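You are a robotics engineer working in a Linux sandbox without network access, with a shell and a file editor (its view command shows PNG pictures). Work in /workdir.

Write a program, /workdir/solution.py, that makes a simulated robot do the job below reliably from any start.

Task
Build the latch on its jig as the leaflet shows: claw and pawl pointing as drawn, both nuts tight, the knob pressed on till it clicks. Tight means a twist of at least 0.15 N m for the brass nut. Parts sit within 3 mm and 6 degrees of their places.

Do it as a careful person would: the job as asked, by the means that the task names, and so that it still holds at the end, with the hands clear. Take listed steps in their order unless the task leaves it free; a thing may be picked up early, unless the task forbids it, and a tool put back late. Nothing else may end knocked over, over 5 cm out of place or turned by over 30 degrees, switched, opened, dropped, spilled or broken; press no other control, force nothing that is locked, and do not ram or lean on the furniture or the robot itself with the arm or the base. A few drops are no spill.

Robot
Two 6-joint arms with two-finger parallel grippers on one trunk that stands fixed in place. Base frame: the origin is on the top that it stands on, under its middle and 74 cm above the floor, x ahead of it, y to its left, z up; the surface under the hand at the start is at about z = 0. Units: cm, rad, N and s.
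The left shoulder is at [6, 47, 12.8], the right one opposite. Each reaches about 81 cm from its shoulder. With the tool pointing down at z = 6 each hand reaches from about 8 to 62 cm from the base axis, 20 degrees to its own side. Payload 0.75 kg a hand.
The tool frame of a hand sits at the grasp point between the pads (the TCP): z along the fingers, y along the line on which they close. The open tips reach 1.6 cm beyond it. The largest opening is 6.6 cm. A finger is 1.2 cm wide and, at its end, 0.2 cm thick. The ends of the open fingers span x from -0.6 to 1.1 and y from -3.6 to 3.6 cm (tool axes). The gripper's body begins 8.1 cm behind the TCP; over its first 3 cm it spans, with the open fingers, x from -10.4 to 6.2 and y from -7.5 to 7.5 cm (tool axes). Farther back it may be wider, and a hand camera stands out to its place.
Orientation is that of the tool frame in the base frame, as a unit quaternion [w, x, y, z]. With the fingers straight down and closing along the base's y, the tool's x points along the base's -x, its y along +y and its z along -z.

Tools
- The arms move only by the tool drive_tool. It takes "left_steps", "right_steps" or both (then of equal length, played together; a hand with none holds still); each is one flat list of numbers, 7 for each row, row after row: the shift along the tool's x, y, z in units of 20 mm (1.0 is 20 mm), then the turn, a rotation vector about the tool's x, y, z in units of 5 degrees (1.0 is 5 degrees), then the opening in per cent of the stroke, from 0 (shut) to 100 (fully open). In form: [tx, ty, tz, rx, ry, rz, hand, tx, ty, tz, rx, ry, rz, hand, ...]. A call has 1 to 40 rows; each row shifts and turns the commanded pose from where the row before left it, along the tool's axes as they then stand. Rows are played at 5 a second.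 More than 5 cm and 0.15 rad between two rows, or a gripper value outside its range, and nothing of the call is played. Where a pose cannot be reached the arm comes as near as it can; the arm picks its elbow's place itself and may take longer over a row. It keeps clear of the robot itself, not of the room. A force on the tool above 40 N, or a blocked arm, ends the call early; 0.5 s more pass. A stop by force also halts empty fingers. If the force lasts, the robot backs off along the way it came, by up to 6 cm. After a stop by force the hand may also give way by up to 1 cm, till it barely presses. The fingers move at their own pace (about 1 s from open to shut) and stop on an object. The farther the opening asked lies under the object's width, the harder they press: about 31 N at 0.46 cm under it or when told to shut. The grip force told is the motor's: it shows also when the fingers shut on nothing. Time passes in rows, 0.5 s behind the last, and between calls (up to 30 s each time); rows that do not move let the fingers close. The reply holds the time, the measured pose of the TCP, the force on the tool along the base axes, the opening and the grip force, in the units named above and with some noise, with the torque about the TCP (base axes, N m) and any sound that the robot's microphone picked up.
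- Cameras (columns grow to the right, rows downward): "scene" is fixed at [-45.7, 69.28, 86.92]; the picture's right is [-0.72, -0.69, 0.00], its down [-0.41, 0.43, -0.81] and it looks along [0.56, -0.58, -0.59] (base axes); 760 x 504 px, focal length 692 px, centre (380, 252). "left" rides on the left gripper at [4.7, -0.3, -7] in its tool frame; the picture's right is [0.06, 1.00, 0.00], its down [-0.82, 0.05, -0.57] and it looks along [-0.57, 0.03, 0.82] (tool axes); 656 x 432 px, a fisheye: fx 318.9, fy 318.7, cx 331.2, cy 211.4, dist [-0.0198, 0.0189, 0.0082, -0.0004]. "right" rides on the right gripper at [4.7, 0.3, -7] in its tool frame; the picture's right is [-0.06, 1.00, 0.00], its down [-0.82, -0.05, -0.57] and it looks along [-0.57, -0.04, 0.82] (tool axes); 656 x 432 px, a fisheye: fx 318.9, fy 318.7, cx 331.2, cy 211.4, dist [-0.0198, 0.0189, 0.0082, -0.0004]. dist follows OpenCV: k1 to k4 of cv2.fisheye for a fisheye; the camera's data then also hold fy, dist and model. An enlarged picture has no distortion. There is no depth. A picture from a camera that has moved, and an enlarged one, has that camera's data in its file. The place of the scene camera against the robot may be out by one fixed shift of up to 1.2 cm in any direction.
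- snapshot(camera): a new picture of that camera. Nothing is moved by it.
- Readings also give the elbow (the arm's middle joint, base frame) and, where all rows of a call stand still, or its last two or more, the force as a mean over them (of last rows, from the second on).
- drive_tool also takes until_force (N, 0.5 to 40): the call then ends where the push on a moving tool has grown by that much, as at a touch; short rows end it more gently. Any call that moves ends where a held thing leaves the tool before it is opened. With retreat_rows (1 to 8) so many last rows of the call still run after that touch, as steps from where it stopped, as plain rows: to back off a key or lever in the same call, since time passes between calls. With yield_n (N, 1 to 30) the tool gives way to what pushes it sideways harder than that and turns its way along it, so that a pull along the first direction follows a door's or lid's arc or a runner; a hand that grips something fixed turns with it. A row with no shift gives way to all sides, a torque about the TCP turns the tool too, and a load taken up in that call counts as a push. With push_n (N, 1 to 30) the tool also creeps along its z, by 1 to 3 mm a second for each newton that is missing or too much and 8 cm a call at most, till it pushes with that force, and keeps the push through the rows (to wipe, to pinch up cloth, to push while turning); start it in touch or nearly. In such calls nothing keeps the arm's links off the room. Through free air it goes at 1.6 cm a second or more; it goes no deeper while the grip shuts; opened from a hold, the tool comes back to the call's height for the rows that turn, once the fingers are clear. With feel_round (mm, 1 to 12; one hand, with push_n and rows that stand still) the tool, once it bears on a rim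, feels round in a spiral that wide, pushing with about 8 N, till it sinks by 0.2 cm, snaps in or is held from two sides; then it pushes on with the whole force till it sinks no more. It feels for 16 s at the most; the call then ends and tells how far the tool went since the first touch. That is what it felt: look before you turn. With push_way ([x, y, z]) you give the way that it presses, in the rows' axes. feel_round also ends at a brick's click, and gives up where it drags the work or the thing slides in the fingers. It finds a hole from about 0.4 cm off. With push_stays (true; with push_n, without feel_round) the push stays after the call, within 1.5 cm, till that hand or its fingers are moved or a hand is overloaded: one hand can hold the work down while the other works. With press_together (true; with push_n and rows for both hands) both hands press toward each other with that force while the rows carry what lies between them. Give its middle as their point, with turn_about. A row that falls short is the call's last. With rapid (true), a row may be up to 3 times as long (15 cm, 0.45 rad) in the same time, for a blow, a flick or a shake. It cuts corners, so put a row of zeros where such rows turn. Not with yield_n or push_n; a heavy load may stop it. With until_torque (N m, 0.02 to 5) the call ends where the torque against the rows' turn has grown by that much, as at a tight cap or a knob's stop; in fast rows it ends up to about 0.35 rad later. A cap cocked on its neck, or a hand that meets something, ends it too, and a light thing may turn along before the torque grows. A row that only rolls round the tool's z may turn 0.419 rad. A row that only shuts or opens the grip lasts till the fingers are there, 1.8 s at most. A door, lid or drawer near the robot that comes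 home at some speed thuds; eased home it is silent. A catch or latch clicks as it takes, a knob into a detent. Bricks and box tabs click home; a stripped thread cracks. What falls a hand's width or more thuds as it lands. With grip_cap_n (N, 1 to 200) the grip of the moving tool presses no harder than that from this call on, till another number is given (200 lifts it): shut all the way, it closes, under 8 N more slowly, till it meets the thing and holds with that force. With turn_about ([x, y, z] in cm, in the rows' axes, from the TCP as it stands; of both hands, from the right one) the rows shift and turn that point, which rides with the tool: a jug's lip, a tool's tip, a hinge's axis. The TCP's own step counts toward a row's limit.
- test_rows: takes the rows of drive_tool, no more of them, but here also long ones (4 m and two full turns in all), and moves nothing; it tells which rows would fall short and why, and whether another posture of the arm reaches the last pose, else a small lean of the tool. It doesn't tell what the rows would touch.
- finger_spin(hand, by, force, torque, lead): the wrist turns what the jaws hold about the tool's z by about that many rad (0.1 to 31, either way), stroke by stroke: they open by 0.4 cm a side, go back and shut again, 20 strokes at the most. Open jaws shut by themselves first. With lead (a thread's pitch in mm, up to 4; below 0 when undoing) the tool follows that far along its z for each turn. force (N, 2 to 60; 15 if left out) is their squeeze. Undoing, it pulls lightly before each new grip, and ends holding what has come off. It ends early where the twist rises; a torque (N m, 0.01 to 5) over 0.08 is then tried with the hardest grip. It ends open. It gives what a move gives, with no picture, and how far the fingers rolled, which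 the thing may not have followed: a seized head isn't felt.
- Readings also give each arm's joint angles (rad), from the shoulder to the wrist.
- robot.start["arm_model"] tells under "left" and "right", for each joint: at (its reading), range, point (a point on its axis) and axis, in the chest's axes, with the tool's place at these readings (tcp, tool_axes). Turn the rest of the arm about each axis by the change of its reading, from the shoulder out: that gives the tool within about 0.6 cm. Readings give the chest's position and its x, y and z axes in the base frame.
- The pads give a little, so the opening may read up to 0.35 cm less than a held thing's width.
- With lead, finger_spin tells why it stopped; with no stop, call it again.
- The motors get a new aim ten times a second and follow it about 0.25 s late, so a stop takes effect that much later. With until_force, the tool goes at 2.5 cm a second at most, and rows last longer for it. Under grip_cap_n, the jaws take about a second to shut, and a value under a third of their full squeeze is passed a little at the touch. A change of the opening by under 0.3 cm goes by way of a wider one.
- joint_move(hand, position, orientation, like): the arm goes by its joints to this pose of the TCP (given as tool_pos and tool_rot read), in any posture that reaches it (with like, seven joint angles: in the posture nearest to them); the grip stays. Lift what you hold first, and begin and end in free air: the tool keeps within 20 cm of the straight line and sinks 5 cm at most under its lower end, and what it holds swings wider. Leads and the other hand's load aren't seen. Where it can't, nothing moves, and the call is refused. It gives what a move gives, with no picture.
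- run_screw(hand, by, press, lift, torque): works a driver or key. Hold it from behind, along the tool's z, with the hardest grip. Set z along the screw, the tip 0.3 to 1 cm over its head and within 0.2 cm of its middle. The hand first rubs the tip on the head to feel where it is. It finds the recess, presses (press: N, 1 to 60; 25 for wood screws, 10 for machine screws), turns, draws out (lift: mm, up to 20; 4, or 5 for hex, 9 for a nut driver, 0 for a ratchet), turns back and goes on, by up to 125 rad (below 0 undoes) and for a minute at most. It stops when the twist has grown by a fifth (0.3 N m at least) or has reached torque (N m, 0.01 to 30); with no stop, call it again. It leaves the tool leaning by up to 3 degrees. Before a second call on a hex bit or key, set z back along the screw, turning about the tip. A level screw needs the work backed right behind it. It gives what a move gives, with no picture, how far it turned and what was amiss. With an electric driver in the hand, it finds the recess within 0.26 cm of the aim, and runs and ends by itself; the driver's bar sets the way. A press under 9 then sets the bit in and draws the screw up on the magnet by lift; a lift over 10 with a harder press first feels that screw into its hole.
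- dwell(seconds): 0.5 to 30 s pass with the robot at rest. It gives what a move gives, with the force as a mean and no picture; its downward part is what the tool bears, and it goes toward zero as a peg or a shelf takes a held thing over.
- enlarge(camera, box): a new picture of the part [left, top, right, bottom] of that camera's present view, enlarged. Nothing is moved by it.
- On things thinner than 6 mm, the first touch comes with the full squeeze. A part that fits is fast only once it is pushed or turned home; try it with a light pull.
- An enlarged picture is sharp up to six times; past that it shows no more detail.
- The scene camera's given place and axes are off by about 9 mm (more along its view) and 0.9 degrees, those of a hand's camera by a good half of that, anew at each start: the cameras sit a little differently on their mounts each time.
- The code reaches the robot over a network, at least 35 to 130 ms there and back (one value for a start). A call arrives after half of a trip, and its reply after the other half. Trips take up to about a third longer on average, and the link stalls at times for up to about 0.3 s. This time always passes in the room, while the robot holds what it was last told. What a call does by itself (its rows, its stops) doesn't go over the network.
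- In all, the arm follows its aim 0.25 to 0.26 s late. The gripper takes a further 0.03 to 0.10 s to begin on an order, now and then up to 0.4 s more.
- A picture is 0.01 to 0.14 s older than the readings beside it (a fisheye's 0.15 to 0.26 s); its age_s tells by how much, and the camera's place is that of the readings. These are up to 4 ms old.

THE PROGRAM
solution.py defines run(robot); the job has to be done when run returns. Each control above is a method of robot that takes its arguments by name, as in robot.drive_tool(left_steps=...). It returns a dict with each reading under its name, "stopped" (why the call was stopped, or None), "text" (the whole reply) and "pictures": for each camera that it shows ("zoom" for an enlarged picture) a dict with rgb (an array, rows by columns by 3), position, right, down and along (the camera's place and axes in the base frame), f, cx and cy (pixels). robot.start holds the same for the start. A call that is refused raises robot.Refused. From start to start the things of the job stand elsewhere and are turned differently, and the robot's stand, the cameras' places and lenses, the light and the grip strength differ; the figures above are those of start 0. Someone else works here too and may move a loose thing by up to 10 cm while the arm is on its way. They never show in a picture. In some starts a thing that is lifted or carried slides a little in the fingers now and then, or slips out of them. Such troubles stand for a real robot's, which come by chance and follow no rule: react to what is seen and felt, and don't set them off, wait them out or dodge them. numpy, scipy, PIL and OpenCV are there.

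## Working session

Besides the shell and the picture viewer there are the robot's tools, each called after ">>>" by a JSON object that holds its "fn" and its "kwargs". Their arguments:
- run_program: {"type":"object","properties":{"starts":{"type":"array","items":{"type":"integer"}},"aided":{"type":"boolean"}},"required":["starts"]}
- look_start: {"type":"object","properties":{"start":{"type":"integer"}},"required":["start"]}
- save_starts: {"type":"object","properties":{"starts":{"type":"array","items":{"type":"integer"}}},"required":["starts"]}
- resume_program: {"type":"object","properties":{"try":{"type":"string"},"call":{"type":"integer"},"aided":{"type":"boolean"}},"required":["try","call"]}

Start 0 reads:
clock: 0.0
left_tool_pos: [34.67, 6.54, 21.77]
left_tool_rot: [-0.004, 0.002, 1.0, 0.007]
left_wrist_force: [0.7, 0.0, 0.8]
left_torque: [0.0, 0.01, 0.01]
left_opening: 6.59
left_gripper_force: 0.0
left_joint angles: [0.955, 0.543, 0.0, 0.815, 0.0, 1.801, 0.949]
left_elbow: [17.79, 29.94, 35.68]
right_tool_pos: [35.17, -28.51, 26.9]
right_tool_rot: [-0.006, -0.002, 1.0, -0.003]
right_wrist_force: [0.3, -0.4, -0.6]
right_torque: [0.04, -0.03, -0.01]
right_opening: 6.59
right_gripper_force: 0.0
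right_joint angles: [0.564, -0.03, 0.0, 1.47, 0.0, 1.716, 0.562]
right_elbow: [10.03, -44.12, 43.15]
chest position: [0.0, -0.0, 12.8]
chest axes: [[1.0, 0.0004, 0.0], [-0.0004, 1.0, 0.0], [0.0, 0.0, 1.0]]
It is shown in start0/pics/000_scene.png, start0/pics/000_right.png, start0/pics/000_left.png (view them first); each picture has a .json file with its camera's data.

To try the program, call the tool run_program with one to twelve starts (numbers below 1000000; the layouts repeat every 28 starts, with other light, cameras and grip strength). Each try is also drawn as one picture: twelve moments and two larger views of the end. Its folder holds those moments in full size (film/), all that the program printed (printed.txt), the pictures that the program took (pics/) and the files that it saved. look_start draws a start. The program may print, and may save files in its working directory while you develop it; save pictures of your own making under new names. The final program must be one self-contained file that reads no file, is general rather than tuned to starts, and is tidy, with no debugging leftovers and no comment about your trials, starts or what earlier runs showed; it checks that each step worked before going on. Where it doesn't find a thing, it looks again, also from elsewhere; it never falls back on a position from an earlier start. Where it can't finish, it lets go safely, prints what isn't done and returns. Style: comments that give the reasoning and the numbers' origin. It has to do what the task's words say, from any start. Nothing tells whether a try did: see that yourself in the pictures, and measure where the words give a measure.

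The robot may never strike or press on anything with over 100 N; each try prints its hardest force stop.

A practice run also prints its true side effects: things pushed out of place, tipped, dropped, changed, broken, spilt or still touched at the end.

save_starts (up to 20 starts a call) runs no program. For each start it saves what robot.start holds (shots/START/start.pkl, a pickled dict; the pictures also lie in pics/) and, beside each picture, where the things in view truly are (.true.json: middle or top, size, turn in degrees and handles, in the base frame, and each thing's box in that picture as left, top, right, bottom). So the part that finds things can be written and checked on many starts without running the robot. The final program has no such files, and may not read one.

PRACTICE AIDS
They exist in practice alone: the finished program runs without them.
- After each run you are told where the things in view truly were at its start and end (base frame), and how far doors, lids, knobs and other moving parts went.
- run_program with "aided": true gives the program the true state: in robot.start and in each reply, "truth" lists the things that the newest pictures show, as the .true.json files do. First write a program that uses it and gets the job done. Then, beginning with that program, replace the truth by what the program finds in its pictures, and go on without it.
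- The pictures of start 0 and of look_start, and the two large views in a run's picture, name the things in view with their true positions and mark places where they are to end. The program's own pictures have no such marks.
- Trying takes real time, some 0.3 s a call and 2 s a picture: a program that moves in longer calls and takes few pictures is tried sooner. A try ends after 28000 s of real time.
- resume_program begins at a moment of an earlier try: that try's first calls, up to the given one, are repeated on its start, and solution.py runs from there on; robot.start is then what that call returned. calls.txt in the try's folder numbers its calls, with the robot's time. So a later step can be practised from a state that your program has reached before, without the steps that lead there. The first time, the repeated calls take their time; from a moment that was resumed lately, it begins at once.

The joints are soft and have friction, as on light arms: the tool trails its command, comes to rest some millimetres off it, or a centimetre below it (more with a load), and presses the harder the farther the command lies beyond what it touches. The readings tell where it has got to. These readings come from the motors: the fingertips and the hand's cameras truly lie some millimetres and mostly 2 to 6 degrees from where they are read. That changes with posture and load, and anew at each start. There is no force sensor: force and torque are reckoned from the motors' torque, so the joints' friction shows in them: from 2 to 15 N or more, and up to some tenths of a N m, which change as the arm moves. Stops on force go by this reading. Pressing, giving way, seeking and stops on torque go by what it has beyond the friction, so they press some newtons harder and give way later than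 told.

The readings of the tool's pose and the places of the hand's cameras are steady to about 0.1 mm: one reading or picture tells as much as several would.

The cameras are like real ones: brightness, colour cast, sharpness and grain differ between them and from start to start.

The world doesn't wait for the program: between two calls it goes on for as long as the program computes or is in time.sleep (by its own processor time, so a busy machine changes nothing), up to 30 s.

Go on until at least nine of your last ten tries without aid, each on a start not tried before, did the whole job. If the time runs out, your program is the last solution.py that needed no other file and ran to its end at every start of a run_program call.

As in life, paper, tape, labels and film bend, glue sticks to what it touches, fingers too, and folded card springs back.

```bash
cd /workdir; ls -laR . | head -50; cat start0/pics/*.json; nproc; free -g; python3 -V
```

```text
.:
total 16
drwxr-xr-x  4 agent agent 4096 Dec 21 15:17 .
drwxr-xr-x 22 root  root  4096 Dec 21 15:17 ..
drwxr-xr-x  2 agent agent 4096 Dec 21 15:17 pics
drwxr-xr-x  3 agent agent 4096 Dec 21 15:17 start0

./pics:
total 8
drwxr-xr-x 2 agent agent 4096 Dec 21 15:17 .
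drwxr-xr-x 4 agent agent 4096 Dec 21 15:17 ..

./start0:
total 12
drwxr-xr-x 3 agent agent 4096 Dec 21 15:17 .
drwxr-xr-x 4 agent agent 4096 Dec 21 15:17 ..
drwxr-xr-x 2 agent agent 4096 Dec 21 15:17 pics

./start0/pics:
total 1160
drwxr-xr-x 2 agent agent   4096 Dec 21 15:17 .
drwxr-xr-x 3 agent agent   4096 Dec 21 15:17 ..
-rw-r--r-- 1 agent agent    271 Jan  1  1970 000_left.json
-rw-r--r-- 1 agent agent 321583 Jan  1  1970 000_left.png
-rw-r--r-- 1 agent agent    274 Jan  1  1970 000_right.json
-rw-r--r-- 1 agent agent 331979 Jan  1  1970 000_right.png
-rw-r--r-- 1 agent agent    195 Jan  1  1970 000_scene.json
-rw-r--r-- 1 agent agent 505400 Jan  1  1970 000_scene.png
{"position": [29.98, 6.18, 28.87], "right": [-0.0578, 0.9983, 0.0123], "down": [0.8212, 0.0405, 0.5692], "along": [0.5677, 0.0431, -0.8221], "f": 318.9, "cx": 331.2, "cy": 211.4, "fy": 318.7, "dist": [-0.0198, 0.0189, 0.0082, -0.0004], "model": "fisheye", "age_s": 0.187}{"position": [30.54, -28.16, 34.06], "right": [0.0545, 0.9984, -0.0098], "down": [0.8234, -0.0393, 0.566], "along": [0.5649, -0.0388, -0.8243], "f": 318.9, "cx": 331.2, "cy": 211.4, "fy": 318.7, "dist": [-0.0198, 0.0189, 0.0082, -0.0004], "model": "fisheye", "age_s": 0.199}{"position": [-45.7, 69.28, 86.92], "right": [-0.7242, -0.6896, 0.0], "down": [-0.4076, 0.428, -0.8066], "along": [0.5563, -0.5841, -0.5911], "f": 692.4, "cx": 380.0, "cy": 252.0, "age_s": 0.112}2
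               total        used        free      shared  buff/cache   available
Mem:               3           0           3           0           0           3
Swap:              0           0           0
Python 3.13.15
```

View /workdir/start0/pics/000_scene.png

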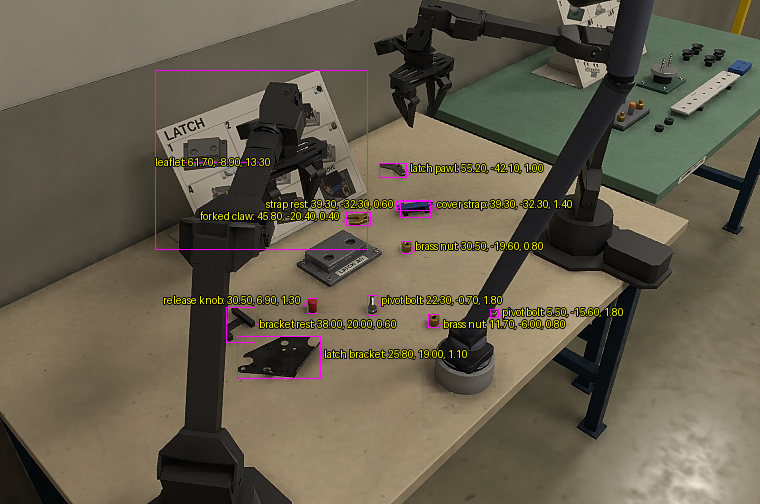

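View /workdir/start0/pics/000_right.png

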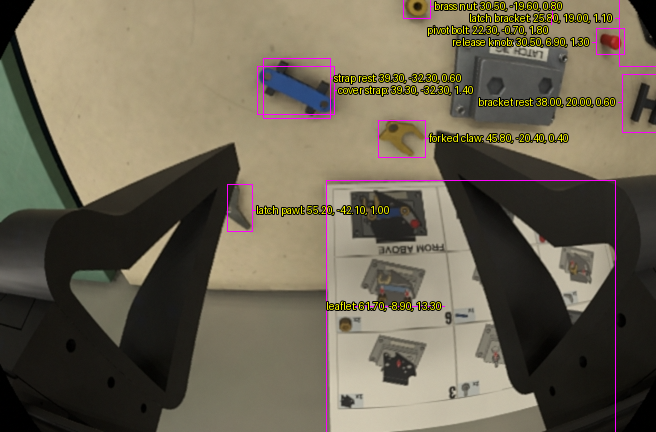

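View /workdir/start0/pics/000_left.png

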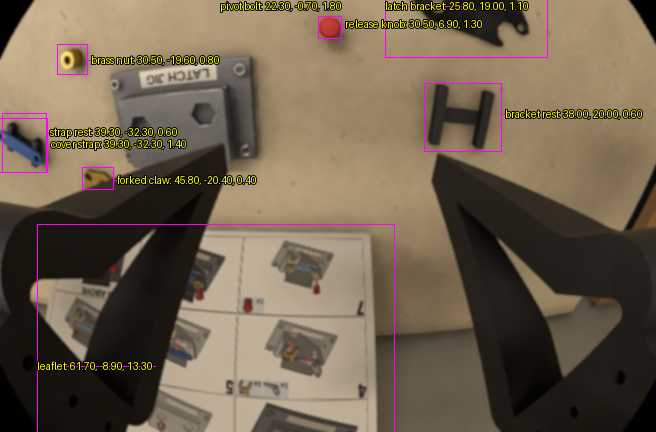

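>>> {"fn": "save_starts", "kwargs": {"starts": [0,1,2,3,4,5,6,7,8,9,10,11,12,13]}}

```text
shots/0: start.pkl, pics/000_scene.true.json, pics/000_right.true.json, pics/000_left.true.json
shots/1: start.pkl, pics/000_scene.true.json, pics/000_right.true.json, pics/000_left.true.json
shots/2: start.pkl, pics/000_scene.true.json, pics/000_right.true.json, pics/000_left.true.json
shots/3: start.pkl, pics/000_scene.true.json, pics/000_right.true.json, pics/000_left.true.json
shots/4: start.pkl, pics/000_scene.true.json, pics/000_right.true.json, pics/000_left.true.json
shots/5: start.pkl, pics/000_scene.true.json, pics/000_right.true.json, pics/000_left.true.json
shots/6: start.pkl, pics/000_scene.true.json, pics/000_right.true.json, pics/000_left.true.json
shots/7: start.pkl, pics/000_scene.true.json, pics/000_right.true.json, pics/000_left.true.json
shots/8: start.pkl, pics/000_scene.true.json, pics/000_right.true.json, pics/000_left.true.json
shots/9: start.pkl, pics/000_scene.true.json, pics/000_right.true.json, pics/000_left.true.json
shots/10: start.pkl, pics/000_scene.true.json, pics/000_right.true.json, pics/000_left.true.json
shots/11: start.pkl, pics/000_scene.true.json, pics/000_right.true.json, pics/000_left.true.json
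shots/12: start.pkl, pics/000_scene.true.json, pics/000_right.true.json, pics/000_left.true.json
shots/13: start.pkl, pics/000_scene.true.json, pics/000_right.true.json, pics/000_left.true.json
```

>>> {"fn": "look_start", "kwargs": {"start": 1}}

```text
clock: 0.0
left_tool_pos: [32.5, 13.65, 21.84]
left_tool_rot: [-0.004, 0.002, 1.0, 0.006]
left_wrist_force: [0.5, -0.5, -0.2]
left_torque: [0.0, 0.05, 0.01]
left_opening: 6.59
left_gripper_force: 0.1
left_joint angles: [0.899, 0.241, 0.0, 1.285, 0.0, 1.632, 0.894]
left_elbow: [14.34, 36.76, 40.61]
right_tool_pos: [33.05, -12.2, 21.88]
right_tool_rot: [-0.005, -0.003, 1.0, -0.006]
right_wrist_force: [-0.8, -0.2, -0.7]
right_torque: [-0.01, -0.01, 0.01]
right_opening: 6.59
right_gripper_force: 0.0
right_joint angles: [0.909, 0.297, 0.0, 1.204, 0.002, 1.656, 0.904]
right_elbow: [14.72, -35.66, 39.98]
chest position: [0.0, 0.02, 12.82]
chest axes: [[1.0, 0.0, 0.0], [0.0, 1.0, 0.0], [0.0, 0.0, 1.0]]
pictures: runs/002_start1/pics/000_scene.png, runs/002_start1/pics/000_right.png, runs/002_start1/pics/000_left.png
```

```bash
cd /workdir; cat shots/0/pics/000_scene.true.json; echo; cat shots/0/pics/000_left.true.json; echo; python3 -c "
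import pickle,pprint
d=pickle.load(open('shots/0/start.pkl','rb'))
for k,v in d.items():
    if k=='pictures':
        for c,p in v.items(): print(c,{a:(b.shape if hasattr(b,'shape') else b) for a,b in p.items()})
    else: print(k, ':', v)
"; pip list 2>/dev/null; which gcc g++ cc
```

```text
{"time_s": 0.0, "things": [{"name": "latch bracket", "centre": [25.8, 19.0, 1.1], "size": [12.5, 11.3, 2.1], "yaw": 108.0, "tilt": 0, "foot_top_z": [0.0, 2.1], "box": [237, 336, 320, 378]}, {"name": "pivot bolt", "centre": [5.5, -15.6, 1.8], "size": [2.2, 1.9, 3.7], "yaw": -75.0, "tilt": 0, "foot_top_z": [0.0, 3.7], "box": [490, 309, 498, 317]}, {"name": "pivot bolt", "centre": [22.3, -0.7, 1.8], "size": [2.2, 1.9, 3.7], "yaw": -101.0, "tilt": 0, "foot_top_z": [0.0, 3.7], "box": [367, 295, 377, 315]}, {"name": "forked claw", "centre": [45.8, -20.4, 0.4], "size": [3.9, 5.1, 0.8], "yaw": 140.0, "tilt": 0, "foot_top_z": [0.0, 0.8], "box": [346, 212, 370, 225]}, {"name": "latch pawl", "centre": [55.2, -42.1, 1.0], "size": [7.2, 4.8, 2.0], "yaw": 31.0, "tilt": 0, "foot_top_z": [0.0, 2.0], "box": [379, 163, 406, 177]}, {"name": "cover strap", "centre": [39.3, -32.3, 1.4], "size": [8.7, 1.9, 0.4], "yaw": -122.0, "tilt": 0, "foot_top_z": [1.2, 1.6], "box": [396, 201, 433, 210]}, {"name": "brass nut", "centre": [30.5, -19.6, 0.8], "size": [2.0, 2.0, 1.6], "yaw": -53.0, "tilt": 0, "foot_top_z": [0.0, 1.6], "box": [401, 241, 411, 253]}, {"name": "brass nut", "centre": [11.7, -6.0, 0.8], "size": [2.0, 2.0, 1.6], "yaw": 22.0, "tilt": 0, "foot_top_z": [0.0, 1.6], "box": [428, 314, 439, 327]}, {"name": "release knob", "centre": [30.5, 6.9, 1.3], "size": [1.8, 1.8, 2.6], "yaw": 43.0, "tilt": 0, "foot_top_z": [0.0, 2.6], "box": [307, 298, 317, 313]}, {"name": "bracket rest", "centre": [38.0, 20.0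, 0.6], "size": [6.0, 6.0, 1.2], "yaw": -90.0, "tilt": 0, "foot_top_z": [0.0, 1.2], "box": [226, 307, 255, 342]}, {"name": "strap rest", "centre": [39.3, -32.3, 0.6], "size": [6.0, 4.0, 1.2], "yaw": -122.0, "tilt": 0, "foot_top_z": [0.0, 1.2], "box": [400, 200, 430, 217]}, {"name": "leaflet", "centre": [61.7, -8.9, 13.3], "size": [42.0, 19.3, 26.5], "yaw": -90.0, "tilt": 0, "foot_top_z": [0.0, 26.5], "box": [155, 70, 367, 249]}]}
{"time_s": 0.0, "things": [{"name": "latch bracket", "centre": [25.8, 19.0, 1.1], "size": [12.5, 11.3, 2.1], "yaw": 108.0, "tilt": 0, "foot_top_z": [0.0, 2.1], "box": [385, -91, 547, 57]}, {"name": "pivot bolt", "centre": [5.5, -15.6, 1.8], "size": [2.2, 1.9, 3.7], "yaw": -75.0, "tilt": 0, "foot_top_z": [0.0, 3.7]}, {"name": "pivot bolt", "centre": [22.3, -0.7, 1.8], "size": [2.2, 1.9, 3.7], "yaw": -101.0, "tilt": 0, "foot_top_z": [0.0, 3.7], "box": [220, -76, 257, -44]}, {"name": "forked claw", "centre": [45.8, -20.4, 0.4], "size": [3.9, 5.1, 0.8], "yaw": 140.0, "tilt": 0, "foot_top_z": [0.0, 0.8], "box": [82, 167, 113, 189]}, {"name": "latch pawl", "centre": [55.2, -42.1, 1.0], "size": [7.2, 4.8, 2.0], "yaw": 31.0, "tilt": 0, "foot_top_z": [0.0, 2.0]}, {"name": "cover strap", "centre": [39.3, -32.3, 1.4], "size": [8.7, 1.9, 0.4], "yaw": -122.0, "tilt": 0, "foot_top_z": [1.2, 1.6], "box": [-5, 118, 47, 172]}, {"name": "brass nut", "centre": [30.5, -19.6, 0.8], "size": [2.0, 2.0, 1.6], "yaw": -53.0, "tilt": 0, "foot_top_z": [0.0, 1.6], "box": [57, 44, 87, 74]}, {"name": "brass nut", "centre": [11.7, -6.0, 0.8], "size": [2.0, 2.0, 1.6], "yaw": 22.0, "tilt": 0, "foot_top_z": [0.0, 1.6]}, {"name": "release knob", "centre": [30.5, 6.9, 1.3], "size": [1.8, 1.8, 2.6], "yaw": 43.0, "tilt": 0, "foot_top_z": [0.0, 2.6], "box": [318, 16, 341, 38]}, {"name":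 "bracket rest", "centre": [38.0, 20.0, 0.6], "size": [6.0, 6.0, 1.2], "yaw": -90.0, "tilt": 0, "foot_top_z": [0.0, 1.2], "box": [424, 83, 501, 151]}, {"name": "strap rest", "centre": [39.3, -32.3, 0.6], "size": [6.0, 4.0, 1.2], "yaw": -122.0, "tilt": 0, "foot_top_z": [0.0, 1.2], "box": [2, 113, 46, 172]}, {"name": "leaflet", "centre": [61.7, -8.9, 13.3], "size": [42.0, 19.3, 26.5], "yaw": -90.0, "tilt": 0, "foot_top_z": [0.0, 26.5], "box": [37, 224, 394, 507]}]}
stopped : None
text : clock: 0.0
left_tool_pos: [34.67, 6.54, 21.77]
left_tool_rot: [-0.004, 0.002, 1.0, 0.007]
left_wrist_force: [0.7, 0.0, 0.8]
left_torque: [0.0, 0.01, 0.01]
left_opening: 6.59
left_gripper_force: 0.0
left_joint angles: [0.955, 0.543, 0.0, 0.815, 0.0, 1.801, 0.949]
left_elbow: [17.79, 29.94, 35.68]
right_tool_pos: [35.17, -28.51, 26.9]
right_tool_rot: [-0.006, -0.002, 1.0, -0.003]
right_wrist_force: [0.3, -0.4, -0.6]
right_torque: [0.04, -0.03, -0.01]
right_opening: 6.59
right_gripper_force: 0.0
right_joint angles: [0.564, -0.03, 0.0, 1.47, 0.0, 1.716, 0.562]
right_elbow: [10.03, -44.12, 43.15]
chest position: [0.0, -0.0, 12.8]
chest axes: [[1.0, 0.0004, 0.0], [-0.0004, 1.0, 0.0], [0.0, 0.0, 1.0]]
clock : 0.0
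left_tool_pos : [34.67, 6.54, 21.77]
left_tool_rot : [-0.004, 0.002, 1.0, 0.007]
left_wrist_force : [0.7, 0.0, 0.8]
left_torque : [0.0, 0.01, 0.01]
left_opening : 6.59
left_gripper_force : 0.0
left_joint angles : [0.955, 0.543, 0.0, 0.815, 0.0, 1.801, 0.949]
left_elbow : [17.79, 29.94, 35.68]
right_tool_pos : [35.17, -28.51, 26.9]
right_tool_rot : [-0.006, -0.002, 1.0, -0.003]
right_wrist_force : [0.3, -0.4, -0.6]
right_torque : [0.04, -0.03, -0.01]
right_opening : 6.59
right_gripper_force : 0.0
right_joint angles : [0.564, -0.03, 0.0, 1.47, 0.0, 1.716, 0.562]
right_elbow : [10.03, -44.12, 43.15]
chest position : [0.0, -0.0, 12.8]
chest axes : [[1.0, 0.0004, 0.0], [-0.0004, 1.0, 0.0], [0.0, 0.0, 1.0]]
scene {'position': (3,), 'right': (3,), 'down': (3,), 'along': (3,), 'f': 692.4, 'cx': 380.0, 'cy': 252.0, 'age_s': 0.112, 'rgb': (504, 760, 3)}
right {'position': (3,), 'right': (3,), 'down': (3,), 'along': (3,), 'f': 318.9, 'cx': 331.2, 'cy': 211.4, 'fy': 318.7, 'dist': (4,), 'model': 'fisheye', 'age_s': 0.199, 'rgb': (432, 656, 3)}
left {'position': (3,), 'right': (3,), 'down': (3,), 'along': (3,), 'f': 318.9, 'cx': 331.2, 'cy': 211.4, 'fy': 318.7, 'dist': (4,), 'model': 'fisheye', 'age_s': 0.187, 'rgb': (432, 656, 3)}
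arm_model : {'left': {'at': [0.95487, 0.5435, 0.0, 0.8142, 0.00017, 1.80031, 0.94981], 'range': [[-3.05433, 3.05433], [-1.81514, 1.22173], [0.0, 0.0], [0.03491, 3.10669], [-3.05433, 3.05433], [-1.8326, 2.19911], [-3.05433, 3.05433]], 'point': [[6.0, 47.0, -4.8], [6.0, 47.0, 0.0], [6.0, 47.0, 0.0], [17.91, 30.18, 22.6], [29.2, 14.22, 26.83], [34.85, 6.24, 28.95], [34.74, 6.38, 18.47]], 'axis': [[0.0, 0.0, -1.0], [0.8163, 0.5777, 0.0], [0.0, 0.0, 0.0], [0.8163, 0.5777, 0.0], [-0.5646, 0.7978, -0.2115], [0.8163, 0.5777, -0.0002], [0.0097, -0.0133, 0.9999]], 'slides': [False, False, False, False, False, False, False], 'tcp': [34.66, 6.51, 8.97], 'tool_axes': [[-1.0, 0.0044, 0.009], [0.0045, 0.9999, 0.0133], [-0.0089, 0.0133, -0.9999]]}, 'right': {'at': [0.56444, -0.02897, 0.0, 1.46957, 0.00052, 1.71618, 0.5613], 'range': [[-3.05433, 3.05433], [-1.81514, 1.22173], [0.0, 0.0], [0.03491, 3.10669], [-3.05433, 3.05433], [-1.8326, 2.19911], [-3.05433, 3.05433]], 'point': [[6.0, -47.0, -4.8], [6.0, -47.0, 0.0], [6.0, -47.0, 0.0], [10.29, -44.28, 30.16], [27.05, -33.67, 32.76], [35.42, -28.37, 34.06], [35.29, -28.45, 23.59]], 'axis': [[0.0, 0.0, 1.0], [-0.535, 0.8449, 0.0], [0.0, 0.0, 0.0], [-0.535, 0.8449, 0.0], [0.8377, 0.5304, 0.1299], [-0.535, 0.8448, 0.0006], [-0.0131, -0.0076, -0.9999]], 'slides': [False, False, False, False, False, False, False], 'tcp': [35.17, -28.52, 14.09], 'tool_axes': [[-0.9999, -0.0024, 0.0123], [-0.0024, 1.0, -0.0076], [-0.0123, -0.0076, -0.9999]]}}which: no gcc in (/usr/local/sbin:/usr/local/bin:/usr/sbin:/usr/bin:/sbin:/bin)
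which: no g++ in (/usr/local/sbin:/usr/local/bin:/usr/sbin:/usr/bin:/sbin:/bin)
which: no cc in (/usr/local/sbin:/usr/local/bin:/usr/sbin:/usr/bin:/sbin:/bin)
```

View /workdir/runs/002_start1/pics/000_scene.png

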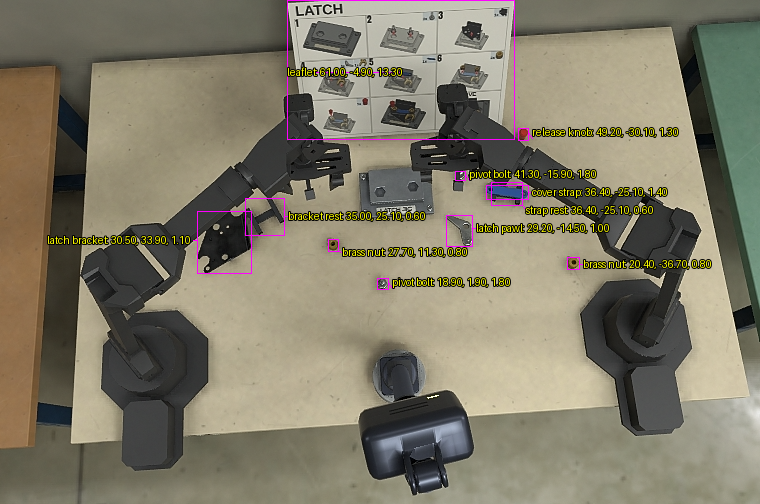

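>>> {"fn": "save_starts", "kwargs": {"starts": [14,15,16,17,18,19,20,21,22,23,24,25,26,27]}}

```text
shots/14: start.pkl, pics/000_scene.true.json, pics/000_right.true.json, pics/000_left.true.json
shots/15: start.pkl, pics/000_scene.true.json, pics/000_right.true.json, pics/000_left.true.json
shots/16: start.pkl, pics/000_scene.true.json, pics/000_right.true.json, pics/000_left.true.json
shots/17: start.pkl, pics/000_scene.true.json, pics/000_right.true.json, pics/000_left.true.json
shots/18: start.pkl, pics/000_scene.true.json, pics/000_right.true.json, pics/000_left.true.json
shots/19: start.pkl, pics/000_scene.true.json, pics/000_right.true.json, pics/000_left.true.json
shots/20: start.pkl, pics/000_scene.true.json, pics/000_right.true.json, pics/000_left.true.json
shots/21: start.pkl, pics/000_scene.true.json, pics/000_right.true.json, pics/000_left.true.json
shots/22: start.pkl, pics/000_scene.true.json, pics/000_right.true.json, pics/000_left.true.json
shots/23: start.pkl, pics/000_scene.true.json, pics/000_right.true.json, pics/000_left.true.json
shots/24: start.pkl, pics/000_scene.true.json, pics/000_right.true.json, pics/000_left.true.json
shots/25: start.pkl, pics/000_scene.true.json, pics/000_right.true.json, pics/000_left.true.json
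shots/26: start.pkl, pics/000_scene.true.json, pics/000_right.true.json, pics/000_left.true.json
shots/27: start.pkl, pics/000_scene.true.json, pics/000_right.true.json, pics/000_left.true.json
```

```bash
cd /workdir; python3 -c "
import numpy, scipy, cv2, PIL; print(numpy.__version__, scipy.__version__, cv2.__version__, PIL.__version__)
import pkgutil; print([m.name for m in pkgutil.iter_modules() if not m.name.startswith('_')][-400:])
" | cut -c1-3000
```

```text
2.3.5 1.16.1 4.12.0 12.3.0
['cv2', 'robot_link', 'abc', 'antigravity', 'argparse', 'ast', 'asyncio', 'base64', 'bdb', 'bisect', 'bz2', 'cProfile', 'calendar', 'cmd', 'code', 'codecs', 'codeop', 'collections', 'colorsys', 'compileall', 'concurrent', 'configparser', 'contextlib', 'contextvars', 'copy', 'copyreg', 'csv', 'ctypes', 'curses', 'dataclasses', 'datetime', 'dbm', 'decimal', 'difflib', 'dis', 'doctest', 'email', 'encodings', 'ensurepip', 'enum', 'filecmp', 'fileinput', 'fnmatch', 'fractions', 'ftplib', 'functools', 'genericpath', 'getopt', 'getpass', 'gettext', 'glob', 'graphlib', 'gzip', 'hashlib', 'heapq', 'hmac', 'html', 'http', 'idlelib', 'imaplib', 'importlib', 'inspect', 'io', 'ipaddress', 'json', 'keyword', 'linecache', 'locale', 'logging', 'lzma', 'mailbox', 'mimetypes', 'modulefinder', 'multiprocessing', 'netrc', 'ntpath', 'nturl2path', 'numbers', 'opcode', 'operator', 'optparse', 'os', 'pathlib', 'pdb', 'pickle', 'pickletools', 'pkgutil', 'platform', 'plistlib', 'poplib', 'posixpath', 'pprint', 'profile', 'pstats', 'pty', 'py_compile', 'pyclbr', 'pydoc', 'pydoc_data', 'queue', 'quopri', 'random', 're', 'reprlib', 'rlcompleter', 'runpy', 'sched', 'secrets', 'selectors', 'shelve', 'shlex', 'shutil', 'signal', 'site', 'smtplib', 'socket', 'socketserver', 'sqlite3', 'sre_compile', 'sre_constants',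 'sre_parse', 'ssl', 'stat', 'statistics', 'string', 'stringprep', 'struct', 'subprocess', 'symtable', 'sysconfig', 'tabnanny', 'tarfile', 'tempfile', 'test', 'textwrap', 'this', 'threading', 'timeit', 'tkinter', 'token', 'tokenize', 'tomllib', 'trace', 'traceback', 'tracemalloc', 'tty', 'turtle', 'turtledemo', 'types', 'typing', 'unittest', 'urllib', 'uuid', 'venv', 'warnings', 'wave', 'weakref', 'webbrowser', 'wsgiref', 'xml', 'xmlrpc', 'zipapp', 'zipfile', 'zipimport', 'zoneinfo', 'array', 'binascii', 'cmath', 'fcntl', 'grp', 'math', 'mmap', 'pyexpat', 'readline', 'resource', 'select', 'syslog', 'termios', 'unicodedata', 'xxlimited', 'xxlimited_35', 'xxsubtype', 'zlib', 'OpenGL', 'PIL', 'absl', 'etils', 'fsspec', 'glfw', 'importlib_resources', 'mujoco', 'numpy', 'scipy', 'typing_extensions', 'zipp']
```

```bash
cd /workdir; mkdir -p dev view; cat > dev/m1.py <<'E'
import pickle,numpy as np,cv2,json
for k in range(0,28,6):
    ims=[]
    for s in range(k,min(k+6,28)):
        d=pickle.load(open(f'shots/{s}/start.pkl','rb'))
        im=d['scene']['rgb'].copy() if 'scene' in d else d['pictures']['scene']['rgb'].copy()
        cv2.putText(im,str(s),(5,30),0,1,(255,255,0),2)
        ims.append(im)
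    while len(ims)<6: ims.append(ims[0]*0)
    m=np.vstack([np.hstack(ims[i:i+2]) for i in (0,2,4)])
    cv2.imwrite(f'view/scenes{k}.png',m[...,::-1])
for s in range(28):
    d=pickle.load(open(f'shots/{s}/start.pkl','rb'))
    th={}
    for c in ('scene','left','right'):
        for t in json.load(open(f'shots/{s}/pics/000_{c}.true.json'))['things']:
            th[(t['name'],tuple(t['centre']))]=t
    print(s,'cam',np.round(d['scene']['position']),'L',d['left_tool_pos'],'R',d['right_tool_pos'], d['chest position'])
    print('   ', '; '.join(f"{t['name']} {t['centre']} {t['yaw']:.0f}"+(f" T{t['tilt']}" if t['tilt'] else '') for k,t in sorted(th.items())))
print(d.keys())
E
python3 dev/m1.py
```

```text
Traceback (most recent call last):
  File "/workdir/dev/m1.py", line 18, in <module>
    print(s,'cam',np.round(d['scene']['position']),'L',d['left_tool_pos'],'R',d['right_tool_pos'], d['chest position'])
                           ~^^^^^^^^^
KeyError: 'scene'
```

```bash
cd /workdir; sed -i "s/np.round(d\['scene'\]/np.round(d['pictures']['scene']/" dev/m1.py; python3 dev/m1.py
```

```text
0 cam [-46.  69.  87.] L [34.67, 6.54, 21.77] R [35.17, -28.51, 26.9] [0.0, -0.0, 12.8]
    bracket rest [38.0, 20.0, 0.6] -90; brass nut [11.7, -6.0, 0.8] 22; brass nut [30.5, -19.6, 0.8] -53; cover strap [39.3, -32.3, 1.4] -122; forked claw [45.8, -20.4, 0.4] 140; latch bracket [25.8, 19.0, 1.1] 108; latch pawl [55.2, -42.1, 1.0] 31; leaflet [61.7, -8.9, 13.3] -90; pivot bolt [5.5, -15.6, 1.8] -75; pivot bolt [22.3, -0.7, 1.8] -101; release knob [30.5, 6.9, 1.3] 43; strap rest [39.3, -32.3, 0.6] -122
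1 cam [-13.   4. 136.] L [32.5, 13.65, 21.84] R [33.05, -12.2, 21.88] [0.0, 0.02, 12.82]
    bracket rest [35.0, 25.1, 0.6] -64; brass nut [20.4, -36.7, 0.8] -14; brass nut [27.7, 11.3, 0.8] -60; cover strap [36.4, -25.1, 1.4] -102; forked claw [45.7, -23.6, 0.4] 145; latch bracket [30.5, 33.9, 1.1] -171; latch pawl [29.2, -14.5, 1.0] 56; leaflet [61.0, -4.9, 13.3] -91; pivot bolt [18.9, 1.9, 1.8] 74; pivot bolt [41.3, -15.9, 1.8] 2; release knob [49.2, -30.1, 1.3] 106; strap rest [36.4, -25.1, 0.6] -102
2 cam [ 9. 78. 63.] L [37.29, 18.72, 21.91] R [33.46, -10.99, 21.87] [0.02, 0.01, 12.81]
    bracket rest [35.2, 21.2, 0.6] -73; brass nut [37.0, -5.8, 0.8] 167; brass nut [44.9, -4.3, 0.8] 179; cover strap [44.4, -23.2, 1.4] -91; forked claw [25.1, 4.3, 0.4] -99; latch bracket [36.8, 29.7, 1.7] -7 T7; latch pawl [29.8, -16.9, 1.0] -9; leaflet [59.6, 6.8, 13.3] -90; pivot bolt [15.1, 15.8, 1.8] 108; pivot bolt [20.4, 12.3, 1.8] -38; release knob [38.3, -11.8, 1.3] -146; strap rest [44.4, -23.2, 0.6] -91
3 cam [  7. -12.  99.] L [28.84, 0.89, 21.77] R [34.15, -45.37, 26.97] [0.0, -0.01, 12.79]
    bracket rest [23.7, 5.9, 0.6] -78; brass nut [31.9, 9.6, 0.8] 32; brass nut [47.9, -36.0, 0.8] -68; cover strap [38.9, -31.7, 1.4] -73; forked claw [16.6, -36.9, 0.4] -96; latch bracket [15.6, 1.7, 1.4] -52 T6; latch pawl [27.7, -34.6, 1.0] 99; leaflet [57.1, -9.4, 13.3] -88; pivot bolt [20.7, -26.0, 1.8] -74; pivot bolt [42.1, -22.7, 1.8] -16; release knob [26.9, -26.7, 1.3] -166; strap rest [38.9, -31.7, 0.6] -73
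4 cam [-20.  36.  91.] L [36.59, 20.04, 21.87] R [33.1, -12.1, 26.3] [-0.0, -0.0, 12.79]
    bracket rest [32.5, 30.1, 0.6] -108; brass nut [10.1, 9.7, 0.8] -78; brass nut [45.3, -17.6, 0.8] 67; cover strap [32.3, -30.8, 1.4] -67; forked claw [47.7, -32.6, 0.4] 172; latch bracket [35.3, 29.9, 2.3] 170; latch pawl [36.1, -41.4, 1.0] 138; leaflet [62.4, -2.0, 13.3] -90; pivot bolt [35.7, -13.7, 1.8] -112; pivot bolt [36.8, 14.4, 1.8] 59; release knob [43.5, 8.7, 1.3] 101; strap rest [32.3, -30.8, 0.6] -67
5 cam [ -3. -20. 128.] L [36.65, 19.88, 21.91] R [27.64, -8.21, 27.11] [0.0, -0.0, 12.8]
    bracket rest [38.0, 30.0, 0.6] -90; brass nut [41.1, 15.2, 0.8] -69; brass nut [42.0, -8.7, 0.8] -142; cover strap [44.8, -18.9, 1.4] -113; forked claw [23.4, -19.5, 0.4] -131; latch bracket [28.5, 0.5, 1.6] -33 T6; latch pawl [34.9, -30.4, 1.0] 42; leaflet [61.5, 4.3, 13.3] -93; pivot bolt [20.5, 22.7, 1.8] 49; pivot bolt [39.0, 20.2, 1.8] -95; release knob [26.7, 21.9, 1.3] -32; strap rest [44.8, -18.9, 0.6] -113
6 cam [-26.  68.  81.] L [39.57, 47.07, 20.33] R [28.54, -30.65, 34.16] [-0.01, 0.0, 12.8]
    bracket rest [16.5, 15.2, 0.6] -60; brass nut [5.3, -17.5, 0.8] 114; brass nut [30.9, -0.4, 0.8] 172; cover strap [22.9, -37.7, 1.4] -92; forked claw [20.0, -49.7, 0.4] -22; latch bracket [19.9, 9.2, 1.8] -116 T7; latch pawl [24.2, -21.1, 1.0] -175; leaflet [47.4, -7.0, 13.3] -90; pivot bolt [10.2, -4.2, 1.8] -18; pivot bolt [32.2, -6.9, 1.8] -62; release knob [8.4, -13.2, 1.3] 112; strap rest [22.9, -37.7, 0.6] -92
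7 cam [-15.  49.  62.] L [34.85, 4.9, 21.77] R [34.27, -32.87, 26.03] [0.01, 0.0, 12.79]
    bracket rest [30.9, 17.7, 0.6] -91; brass nut [19.3, -16.5, 0.8] 171; brass nut [42.1, 4.8, 0.8] -164; cover strap [40.3, -22.4, 1.4] -99; forked claw [28.8, -29.4, 0.4] -172; latch bracket [21.3, 10.9, 1.1] -50; latch pawl [44.5, -44.4, 1.0] -70; leaflet [61.1, -7.4, 13.3] -86; pivot bolt [34.8, 3.8, 1.8] 23; pivot bolt [46.3, -10.6, 1.8] -155; release knob [45.9, -22.3, 1.3] -175; strap rest [40.3, -22.4, 0.6] -99
8 cam [ -1.  -7. 109.] L [28.84, 0.38, 21.71] R [29.27, -29.83, 30.4] [-0.01, 0.01, 12.79]
    bracket rest [32.3, 27.6, 0.6] -54; brass nut [24.3, -29.2, 0.8] 20; brass nut [25.0, -37.7, 0.8] -98; cover strap [40.8, -26.5, 1.4] -125; forked claw [25.9, -20.2, 0.4] 89; latch bracket [22.9, 27.6, 1.6] -105 T5; latch pawl [38.6, -44.7, 1.0] 130; leaflet [53.1, 3.7, 13.3] -93; pivot bolt [20.7, 1.8, 1.8] 160; pivot bolt [29.9, 12.2, 1.8] -69; release knob [37.1, 5.8, 1.3] -100; strap rest [40.8, -26.5, 0.6] -125
9 cam [ -8. -42.  83.] L [39.12, 25.88, 21.93] R [35.12, -3.72, 21.71] [0.02, -0.0, 12.8]
    bracket rest [14.8, 24.2, 0.6] -65; brass nut [15.8, -27.1, 0.8] -159; brass nut [17.6, 7.2, 0.8] -131; cover strap [29.7, -15.4, 1.4] -99; forked claw [37.3, 11.2, 0.4] 45; latch bracket [18.9, 23.2, 2.3] -91 T15; latch pawl [15.5, -11.5, 1.0] 173; leaflet [52.5, 4.7, 13.3] -90; pivot bolt [9.8, 4.8, 1.8] -102; pivot bolt [29.7, 20.2, 1.8] -67; release knob [13.7, -1.3, 1.3] 115; strap rest [29.7, -15.4, 0.6] -99
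10 cam [-43.  45.  99.] L [35.0, 4.05, 21.7] R [35.53, -34.66, 30.18] [0.01, -0.01, 12.81]
    bracket rest [23.4, 17.7, 0.6] -99; brass nut [18.7, -12.3, 0.8] -25; brass nut [23.9, -17.7, 0.8] -100; cover strap [39.5, -36.6, 1.4] -72; forked claw [20.2, -2.2, 0.4] 99; latch bracket [26.9, 12.3, 2.0] 149 T9; latch pawl [32.4, -22.2, 1.0] 22; leaflet [54.9, -15.3, 13.3] -87; pivot bolt [11.4, -0.9, 1.8] -14; pivot bolt [41.4, -0.7, 1.8] -99; release knob [26.3, -31.5, 1.3] 131; strap rest [39.5, -36.6, 0.6] -72
11 cam [-32. 103. 134.] L [28.83, 0.89, 21.73] R [33.18, -25.35, 21.99] [-0.01, 0.02, 12.79]
    bracket rest [29.6, 26.1, 0.6] -66; brass nut [18.3, -1.5, 0.8] 64; brass nut [19.8, -11.1, 0.8] 97; cover strap [44.7, -34.8, 1.4] -112; forked claw [44.4, -47.2, 0.4] 150; latch bracket [22.0, 23.6, 1.6] -26 T8; latch pawl [23.5, -45.6, 1.0] -6; leaflet [56.2, -3.1, 13.3] -91; pivot bolt [12.7, -10.2, 1.8] -31; pivot bolt [39.1, 10.2, 1.8] -111; release knob [31.6, -29.9, 1.3] -91; strap rest [44.7, -34.8, 0.6] -112
12 cam [-11.  64.  79.] L [39.62, 46.94, 25.51] R [27.51, -40.7, 26.12] [0.01, -0.0, 12.82]
    brass nut [12.8, -13.4, 0.8] -171; brass nut [36.3, 4.7, 0.8] 56; cover strap [31.9, -28.5, 1.4] -115; forked claw [12.3, -30.0, 0.4] 16; latch bracket [30.4, 14.6, 1.1] -170; latch pawl [25.2, -53.5, 1.0] 161; leaflet [57.4, -16.5, 13.3] -91; pivot bolt [21.9, -20.5, 1.8] 95; pivot bolt [24.2, -35.0, 1.8] -175; release knob [18.5, -26.5, 1.3] -65; strap rest [31.9, -28.5, 0.6] -115
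13 cam [-29. -73. 105.] L [35.45, 22.03, 24.11] R [34.2, -8.65, 21.83] [0.0, -0.02, 12.8]
    bracket rest [35.8, 34.1, 0.6] -87; brass nut [16.8, -34.1, 0.8] 75; brass nut [41.0, 15.4, 0.8] -15; cover strap [30.7, -20.0, 1.4] -64; forked claw [39.5, -27.4, 0.4] -78; latch bracket [38.3, 36.1, 2.3] 141; latch pawl [25.7, -2.1, 1.0] -158; leaflet [61.0, 7.4, 13.3] -90; pivot bolt [26.3, 4.9, 1.8] 58; pivot bolt [26.9, 10.8, 1.8] -156; release knob [30.5, 19.6, 1.3] 177; strap rest [30.7, -20.0, 0.6] -64
14 cam [-28. -59.  63.] L [27.46, 8.83, 27.52] R [30.0, -18.61, 26.88] [-0.0, 0.03, 12.81]
    bracket rest [33.0, 30.0, 0.6] -90; brass nut [39.6, -14.7, 0.8] -90; brass nut [41.9, -35.3, 0.8] 131; cover strap [32.0, -12.4, 1.4] -70; forked claw [20.4, 3.2, 0.4] 73; latch bracket [18.7, 7.9, 1.5] -147 T7; latch pawl [19.7, -32.2, 1.0] 141; leaflet [57.4, 3.0, 13.3] -90; pivot bolt [30.0, 17.5, 1.8] -167; pivot bolt [41.6, 8.1, 1.8] 70; release knob [7.3, -4.9, 1.3] -95; strap rest [32.0, -12.4, 0.6] -70
15 cam [-26. -63. 114.] L [34.15, 8.51, 21.8] R [31.81, -15.21, 21.92] [0.02, 0.0, 12.8]
    bracket rest [44.1, 24.6, 0.6] -113; brass nut [4.9, 11.4, 0.8] 12; brass nut [10.2, -26.5, 0.8] -33; cover strap [32.1, -30.9, 1.4] -57; forked claw [16.0, 0.3, 0.4] -75; latch bracket [42.3, 28.3, 2.3] -102; latch pawl [24.0, -16.9, 1.0] -173; leaflet [55.1, -8.0, 13.3] -89; pivot bolt [25.6, -10.1, 1.8] 158; pivot bolt [34.3, -19.7, 1.8] -55; release knob [18.2, -26.9, 1.3] -164; strap rest [32.1, -30.9, 0.6] -57
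16 cam [-27.  51.  59.] L [33.85, 9.84, 25.94] R [31.39, -16.14, 28.57] [-0.0, -0.01, 12.79]
    bracket rest [38.3, 20.8, 0.6] -78; brass nut [33.3, -18.3, 0.8] -80; brass nut [40.2, -31.6, 0.8] -48; cover strap [45.7, -25.0, 1.4] -87; forked claw [21.2, -27.5, 0.4] 119; latch bracket [31.2, 17.1, 1.1] 103; latch pawl [35.4, -10.8, 1.0] 45; leaflet [56.7, 2.6, 13.3] -88; pivot bolt [17.3, -8.9, 1.8] 110; pivot bolt [41.7, -2.6, 1.8] 74; release knob [21.1, -2.7, 1.3] -23; strap rest [45.7, -25.0, 0.6] -87
17 cam [-36. -51.  65.] L [34.08, 9.0, 21.85] R [28.47, -20.95, 29.95] [-0.01, 0.01, 12.8]
    bracket rest [33.0, 30.0, 0.6] -90; brass nut [22.1, 6.4, 0.8] 159; brass nut [37.4, -29.9, 0.8] -176; cover strap [28.9, -14.3, 1.4] -78; forked claw [31.7, 17.8, 0.4] 145; latch bracket [15.9, 25.5, 1.1] 113; latch pawl [5.8, -22.9, 1.0] -91; leaflet [57.4, 1.5, 13.3] -89; pivot bolt [11.0, -6.7, 1.8] -78; pivot bolt [17.1, -8.9, 1.8] 75; release knob [25.9, 13.6, 1.3] -3; strap rest [28.9, -14.3, 0.6] -78
18 cam [  3. -82.  66.] L [31.81, 15.25, 21.88] R [26.6, -11.07, 27.52] [0.01, -0.0, 12.79]
    bracket rest [33.0, 25.0, 0.6] -90; brass nut [20.1, -22.3, 0.8] -99; brass nut [42.9, 1.0, 0.8] 57; cover strap [40.5, -17.1, 1.4] -52; forked claw [50.2, -35.1, 0.4] 82; latch bracket [17.6, 18.7, 1.1] -178; latch pawl [11.7, -14.6, 1.0] 13; leaflet [57.4, -2.0, 13.3] -90; pivot bolt [22.1, 3.6, 1.8] 150; pivot bolt [43.6, 12.8, 1.8] 171; release knob [25.5, -17.8, 1.3] 129; strap rest [40.5, -17.1, 0.6] -52
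19 cam [  3.  15. 100.] L [34.57, 6.72, 21.74] R [30.19, -18.31, 27.33] [-0.0, -0.01, 12.8]
    bracket rest [33.2, 21.1, 0.6] -117; brass nut [24.8, 9.2, 0.8] 150; brass nut [41.8, -20.2, 0.8] 164; cover strap [37.6, -27.5, 1.4] -72; forked claw [20.9, 3.3, 0.4] 176; latch bracket [23.9, 24.5, 1.6] -4 T5; latch pawl [22.9, -10.0, 1.0] 81; leaflet [56.6, 6.1, 13.3] -92; pivot bolt [13.8, 2.1, 1.8] 82; pivot bolt [41.9, -11.0, 1.8] -107; release knob [19.0, -29.0, 1.3] -105; strap rest [37.6, -27.5, 0.6] -72
20 cam [-23.  60.  85.] L [39.53, 46.94, 20.31] R [29.5, -43.41, 32.22] [0.0, 0.01, 12.82]
    brass nut [17.1, -17.8, 0.8] -101; brass nut [17.6, -31.8, 0.8] 31; cover strap [33.8, -32.2, 1.4] -95; forked claw [36.3, -13.2, 0.4] 132; latch bracket [16.9, -1.6, 1.8] -23 T10; latch pawl [46.7, -42.1, 1.0] -134; leaflet [51.2, -11.6, 13.3] -89; pivot bolt [28.9, -24.8, 1.8] 164; pivot bolt [34.7, 1.9, 1.8] -73; release knob [5.5, -15.4, 1.3] 89; strap rest [33.8, -32.2, 0.6] -95
21 cam [-19.  51.  92.] L [39.56, 46.95, 24.1] R [36.91, -43.72, 24.67] [-0.0, 0.0, 12.8]
    brass nut [11.5, -13.4, 0.8] -66; brass nut [27.2, -38.9, 0.8] 144; cover strap [38.4, -39.6, 1.4] -73; forked claw [36.6, -26.2, 0.4] 96; latch bracket [31.0, 11.3, 1.7] -112 T8; latch pawl [19.7, -31.1, 1.0] -142; leaflet [53.3, -13.9, 13.3] -92; pivot bolt [11.7, 0.7, 1.8] 119; pivot bolt [48.5, 15.7, 1.8] 159; release knob [32.2, -36.6, 1.3] -33; strap rest [38.4, -39.6, 0.6] -73
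22 cam [ 16. -71.  61.] L [31.75, 15.46, 28.45] R [33.34, -11.5, 23.89] [0.01, -0.0, 12.8]
    bracket rest [40.1, 30.1, 0.6] -115; brass nut [13.2, -7.4, 0.8] -112; brass nut [22.6, 3.4, 0.8] -53; cover strap [34.4, -23.9, 1.4] -62; forked claw [50.1, -21.6, 0.4] -9; latch bracket [36.6, 23.8, 1.7] 35 T8; latch pawl [36.7, -9.9, 1.0] -77; leaflet [60.3, 5.2, 13.3] -86; pivot bolt [24.0, 15.1, 1.8] -162; pivot bolt [45.9, 10.8, 1.8] -172; release knob [49.2, -27.5, 1.3] -94; strap rest [34.4, -23.9, 0.6] -62
23 cam [-15.  41.  83.] L [32.15, 14.55, 25.46] R [30.43, -17.93, 26.32] [-0.0, -0.02, 12.81]
    bracket rest [27.2, 22.3, 0.6] -117; brass nut [27.7, -10.5, 0.8] 124; brass nut [31.7, 7.5, 0.8] 142; cover strap [37.5, -37.3, 1.4] -115; forked claw [39.3, -21.4, 0.4] -140; latch bracket [28.2, 25.9, 2.1] -133 T11; latch pawl [28.3, -19.9, 1.0] 110; leaflet [56.9, -7.2, 13.3] -91; pivot bolt [21.6, -16.0, 1.8] -20; pivot bolt [24.9, 6.3, 1.8] 50; release knob [15.4, -22.5, 1.3] 10; strap rest [37.5, -37.3, 0.6] -115
24 cam [-3. 96. 85.] L [33.43, 11.16, 21.85] R [29.84, -18.77, 27.79] [-0.01, -0.0, 12.81]
    bracket rest [43.5, 18.6, 0.6] -72; brass nut [23.8, -38.7, 0.8] 40; brass nut [27.3, 2.7, 0.8] -137; cover strap [38.7, -12.6, 1.4] -67; forked claw [46.5, 8.9, 0.4] 108; latch bracket [39.3, 26.4, 1.1] 70; latch pawl [25.1, -22.5, 1.0] -146; leaflet [61.5, 6.7, 13.3] -92; pivot bolt [9.8, 6.4, 1.8] -52; pivot bolt [23.7, 20.0, 1.8] 102; release knob [8.2, -8.9, 1.3] 97; strap rest [38.7, -12.6, 0.6] -67
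25 cam [ -8. -22.  99.] L [33.65, 10.41, 21.83] R [31.39, -16.13, 21.96] [0.0, 0.0, 12.8]
    bracket rest [28.1, 16.5, 0.6] -83; brass nut [39.1, -26.8, 0.8] 110; brass nut [47.6, 3.5, 0.8] 153; cover strap [45.1, -36.4, 1.4] -74; forked claw [42.5, -20.8, 0.4] -135; latch bracket [30.0, 19.3, 2.3] 139; latch pawl [18.3, -21.9, 1.0] -148; leaflet [62.4, -7.0, 13.3] -90; pivot bolt [29.2, 1.3, 1.8] -17; pivot bolt [41.1, 7.7, 1.8] 64; release knob [51.2, -31.6, 1.3] 156; strap rest [45.1, -36.4, 0.6] -74
26 cam [-28.  51.  78.] L [34.31, 35.39, 28.8] R [28.78, -2.28, 21.79] [-0.01, -0.0, 12.79]
    bracket rest [28.3, 30.4, 0.6] -80; brass nut [8.9, -12.2, 0.8] -54; brass nut [32.9, 19.2, 0.8] -44; cover strap [34.8, -22.0, 1.4] -96; forked claw [26.9, -21.3, 0.4] 151; latch bracket [21.7, 23.3, 1.1] 22; latch pawl [24.2, -11.8, 1.0] 28; leaflet [51.8, -2.1, 13.3] -89; pivot bolt [6.3, 18.9, 1.8] -36; pivot bolt [38.1, 7.9, 1.8] -142; release knob [14.3, -8.8, 1.3] 23; strap rest [34.8, -22.0, 0.6] -96
27 cam [-12. -83.  65.] L [28.74, 1.28, 21.75] R [30.3, -34.81, 25.39] [0.0, -0.01, 12.8]
    bracket rest [38.0, 20.0, 0.6] -90; brass nut [22.4, -23.2, 0.8] 104; brass nut [24.9, -0.1, 0.8] 3; cover strap [43.1, -31.0, 1.4] -83; forked claw [38.7, -54.3, 0.4] -69; latch bracket [40.2, 9.1, 1.1] 158; latch pawl [29.7, -38.0, 1.0] -103; leaflet [62.7, -9.3, 13.3] -90; pivot bolt [24.3, -16.3, 1.8] -2; pivot bolt [32.2, -20.0, 1.8] 133; release knob [45.4, -20.0, 1.3] -75; strap rest [43.1, -31.0, 0.6] -83
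dict_keys(['stopped', 'text', 'clock', 'left_tool_pos', 'left_tool_rot', 'left_wrist_force', 'left_torque', 'left_opening', 'left_gripper_force', 'left_joint angles', 'left_elbow', 'right_tool_pos', 'right_tool_rot', 'right_wrist_force', 'right_torque', 'right_opening', 'right_gripper_force', 'right_joint angles', 'right_elbow', 'chest position', 'chest axes', 'pictures', 'arm_model'])
```

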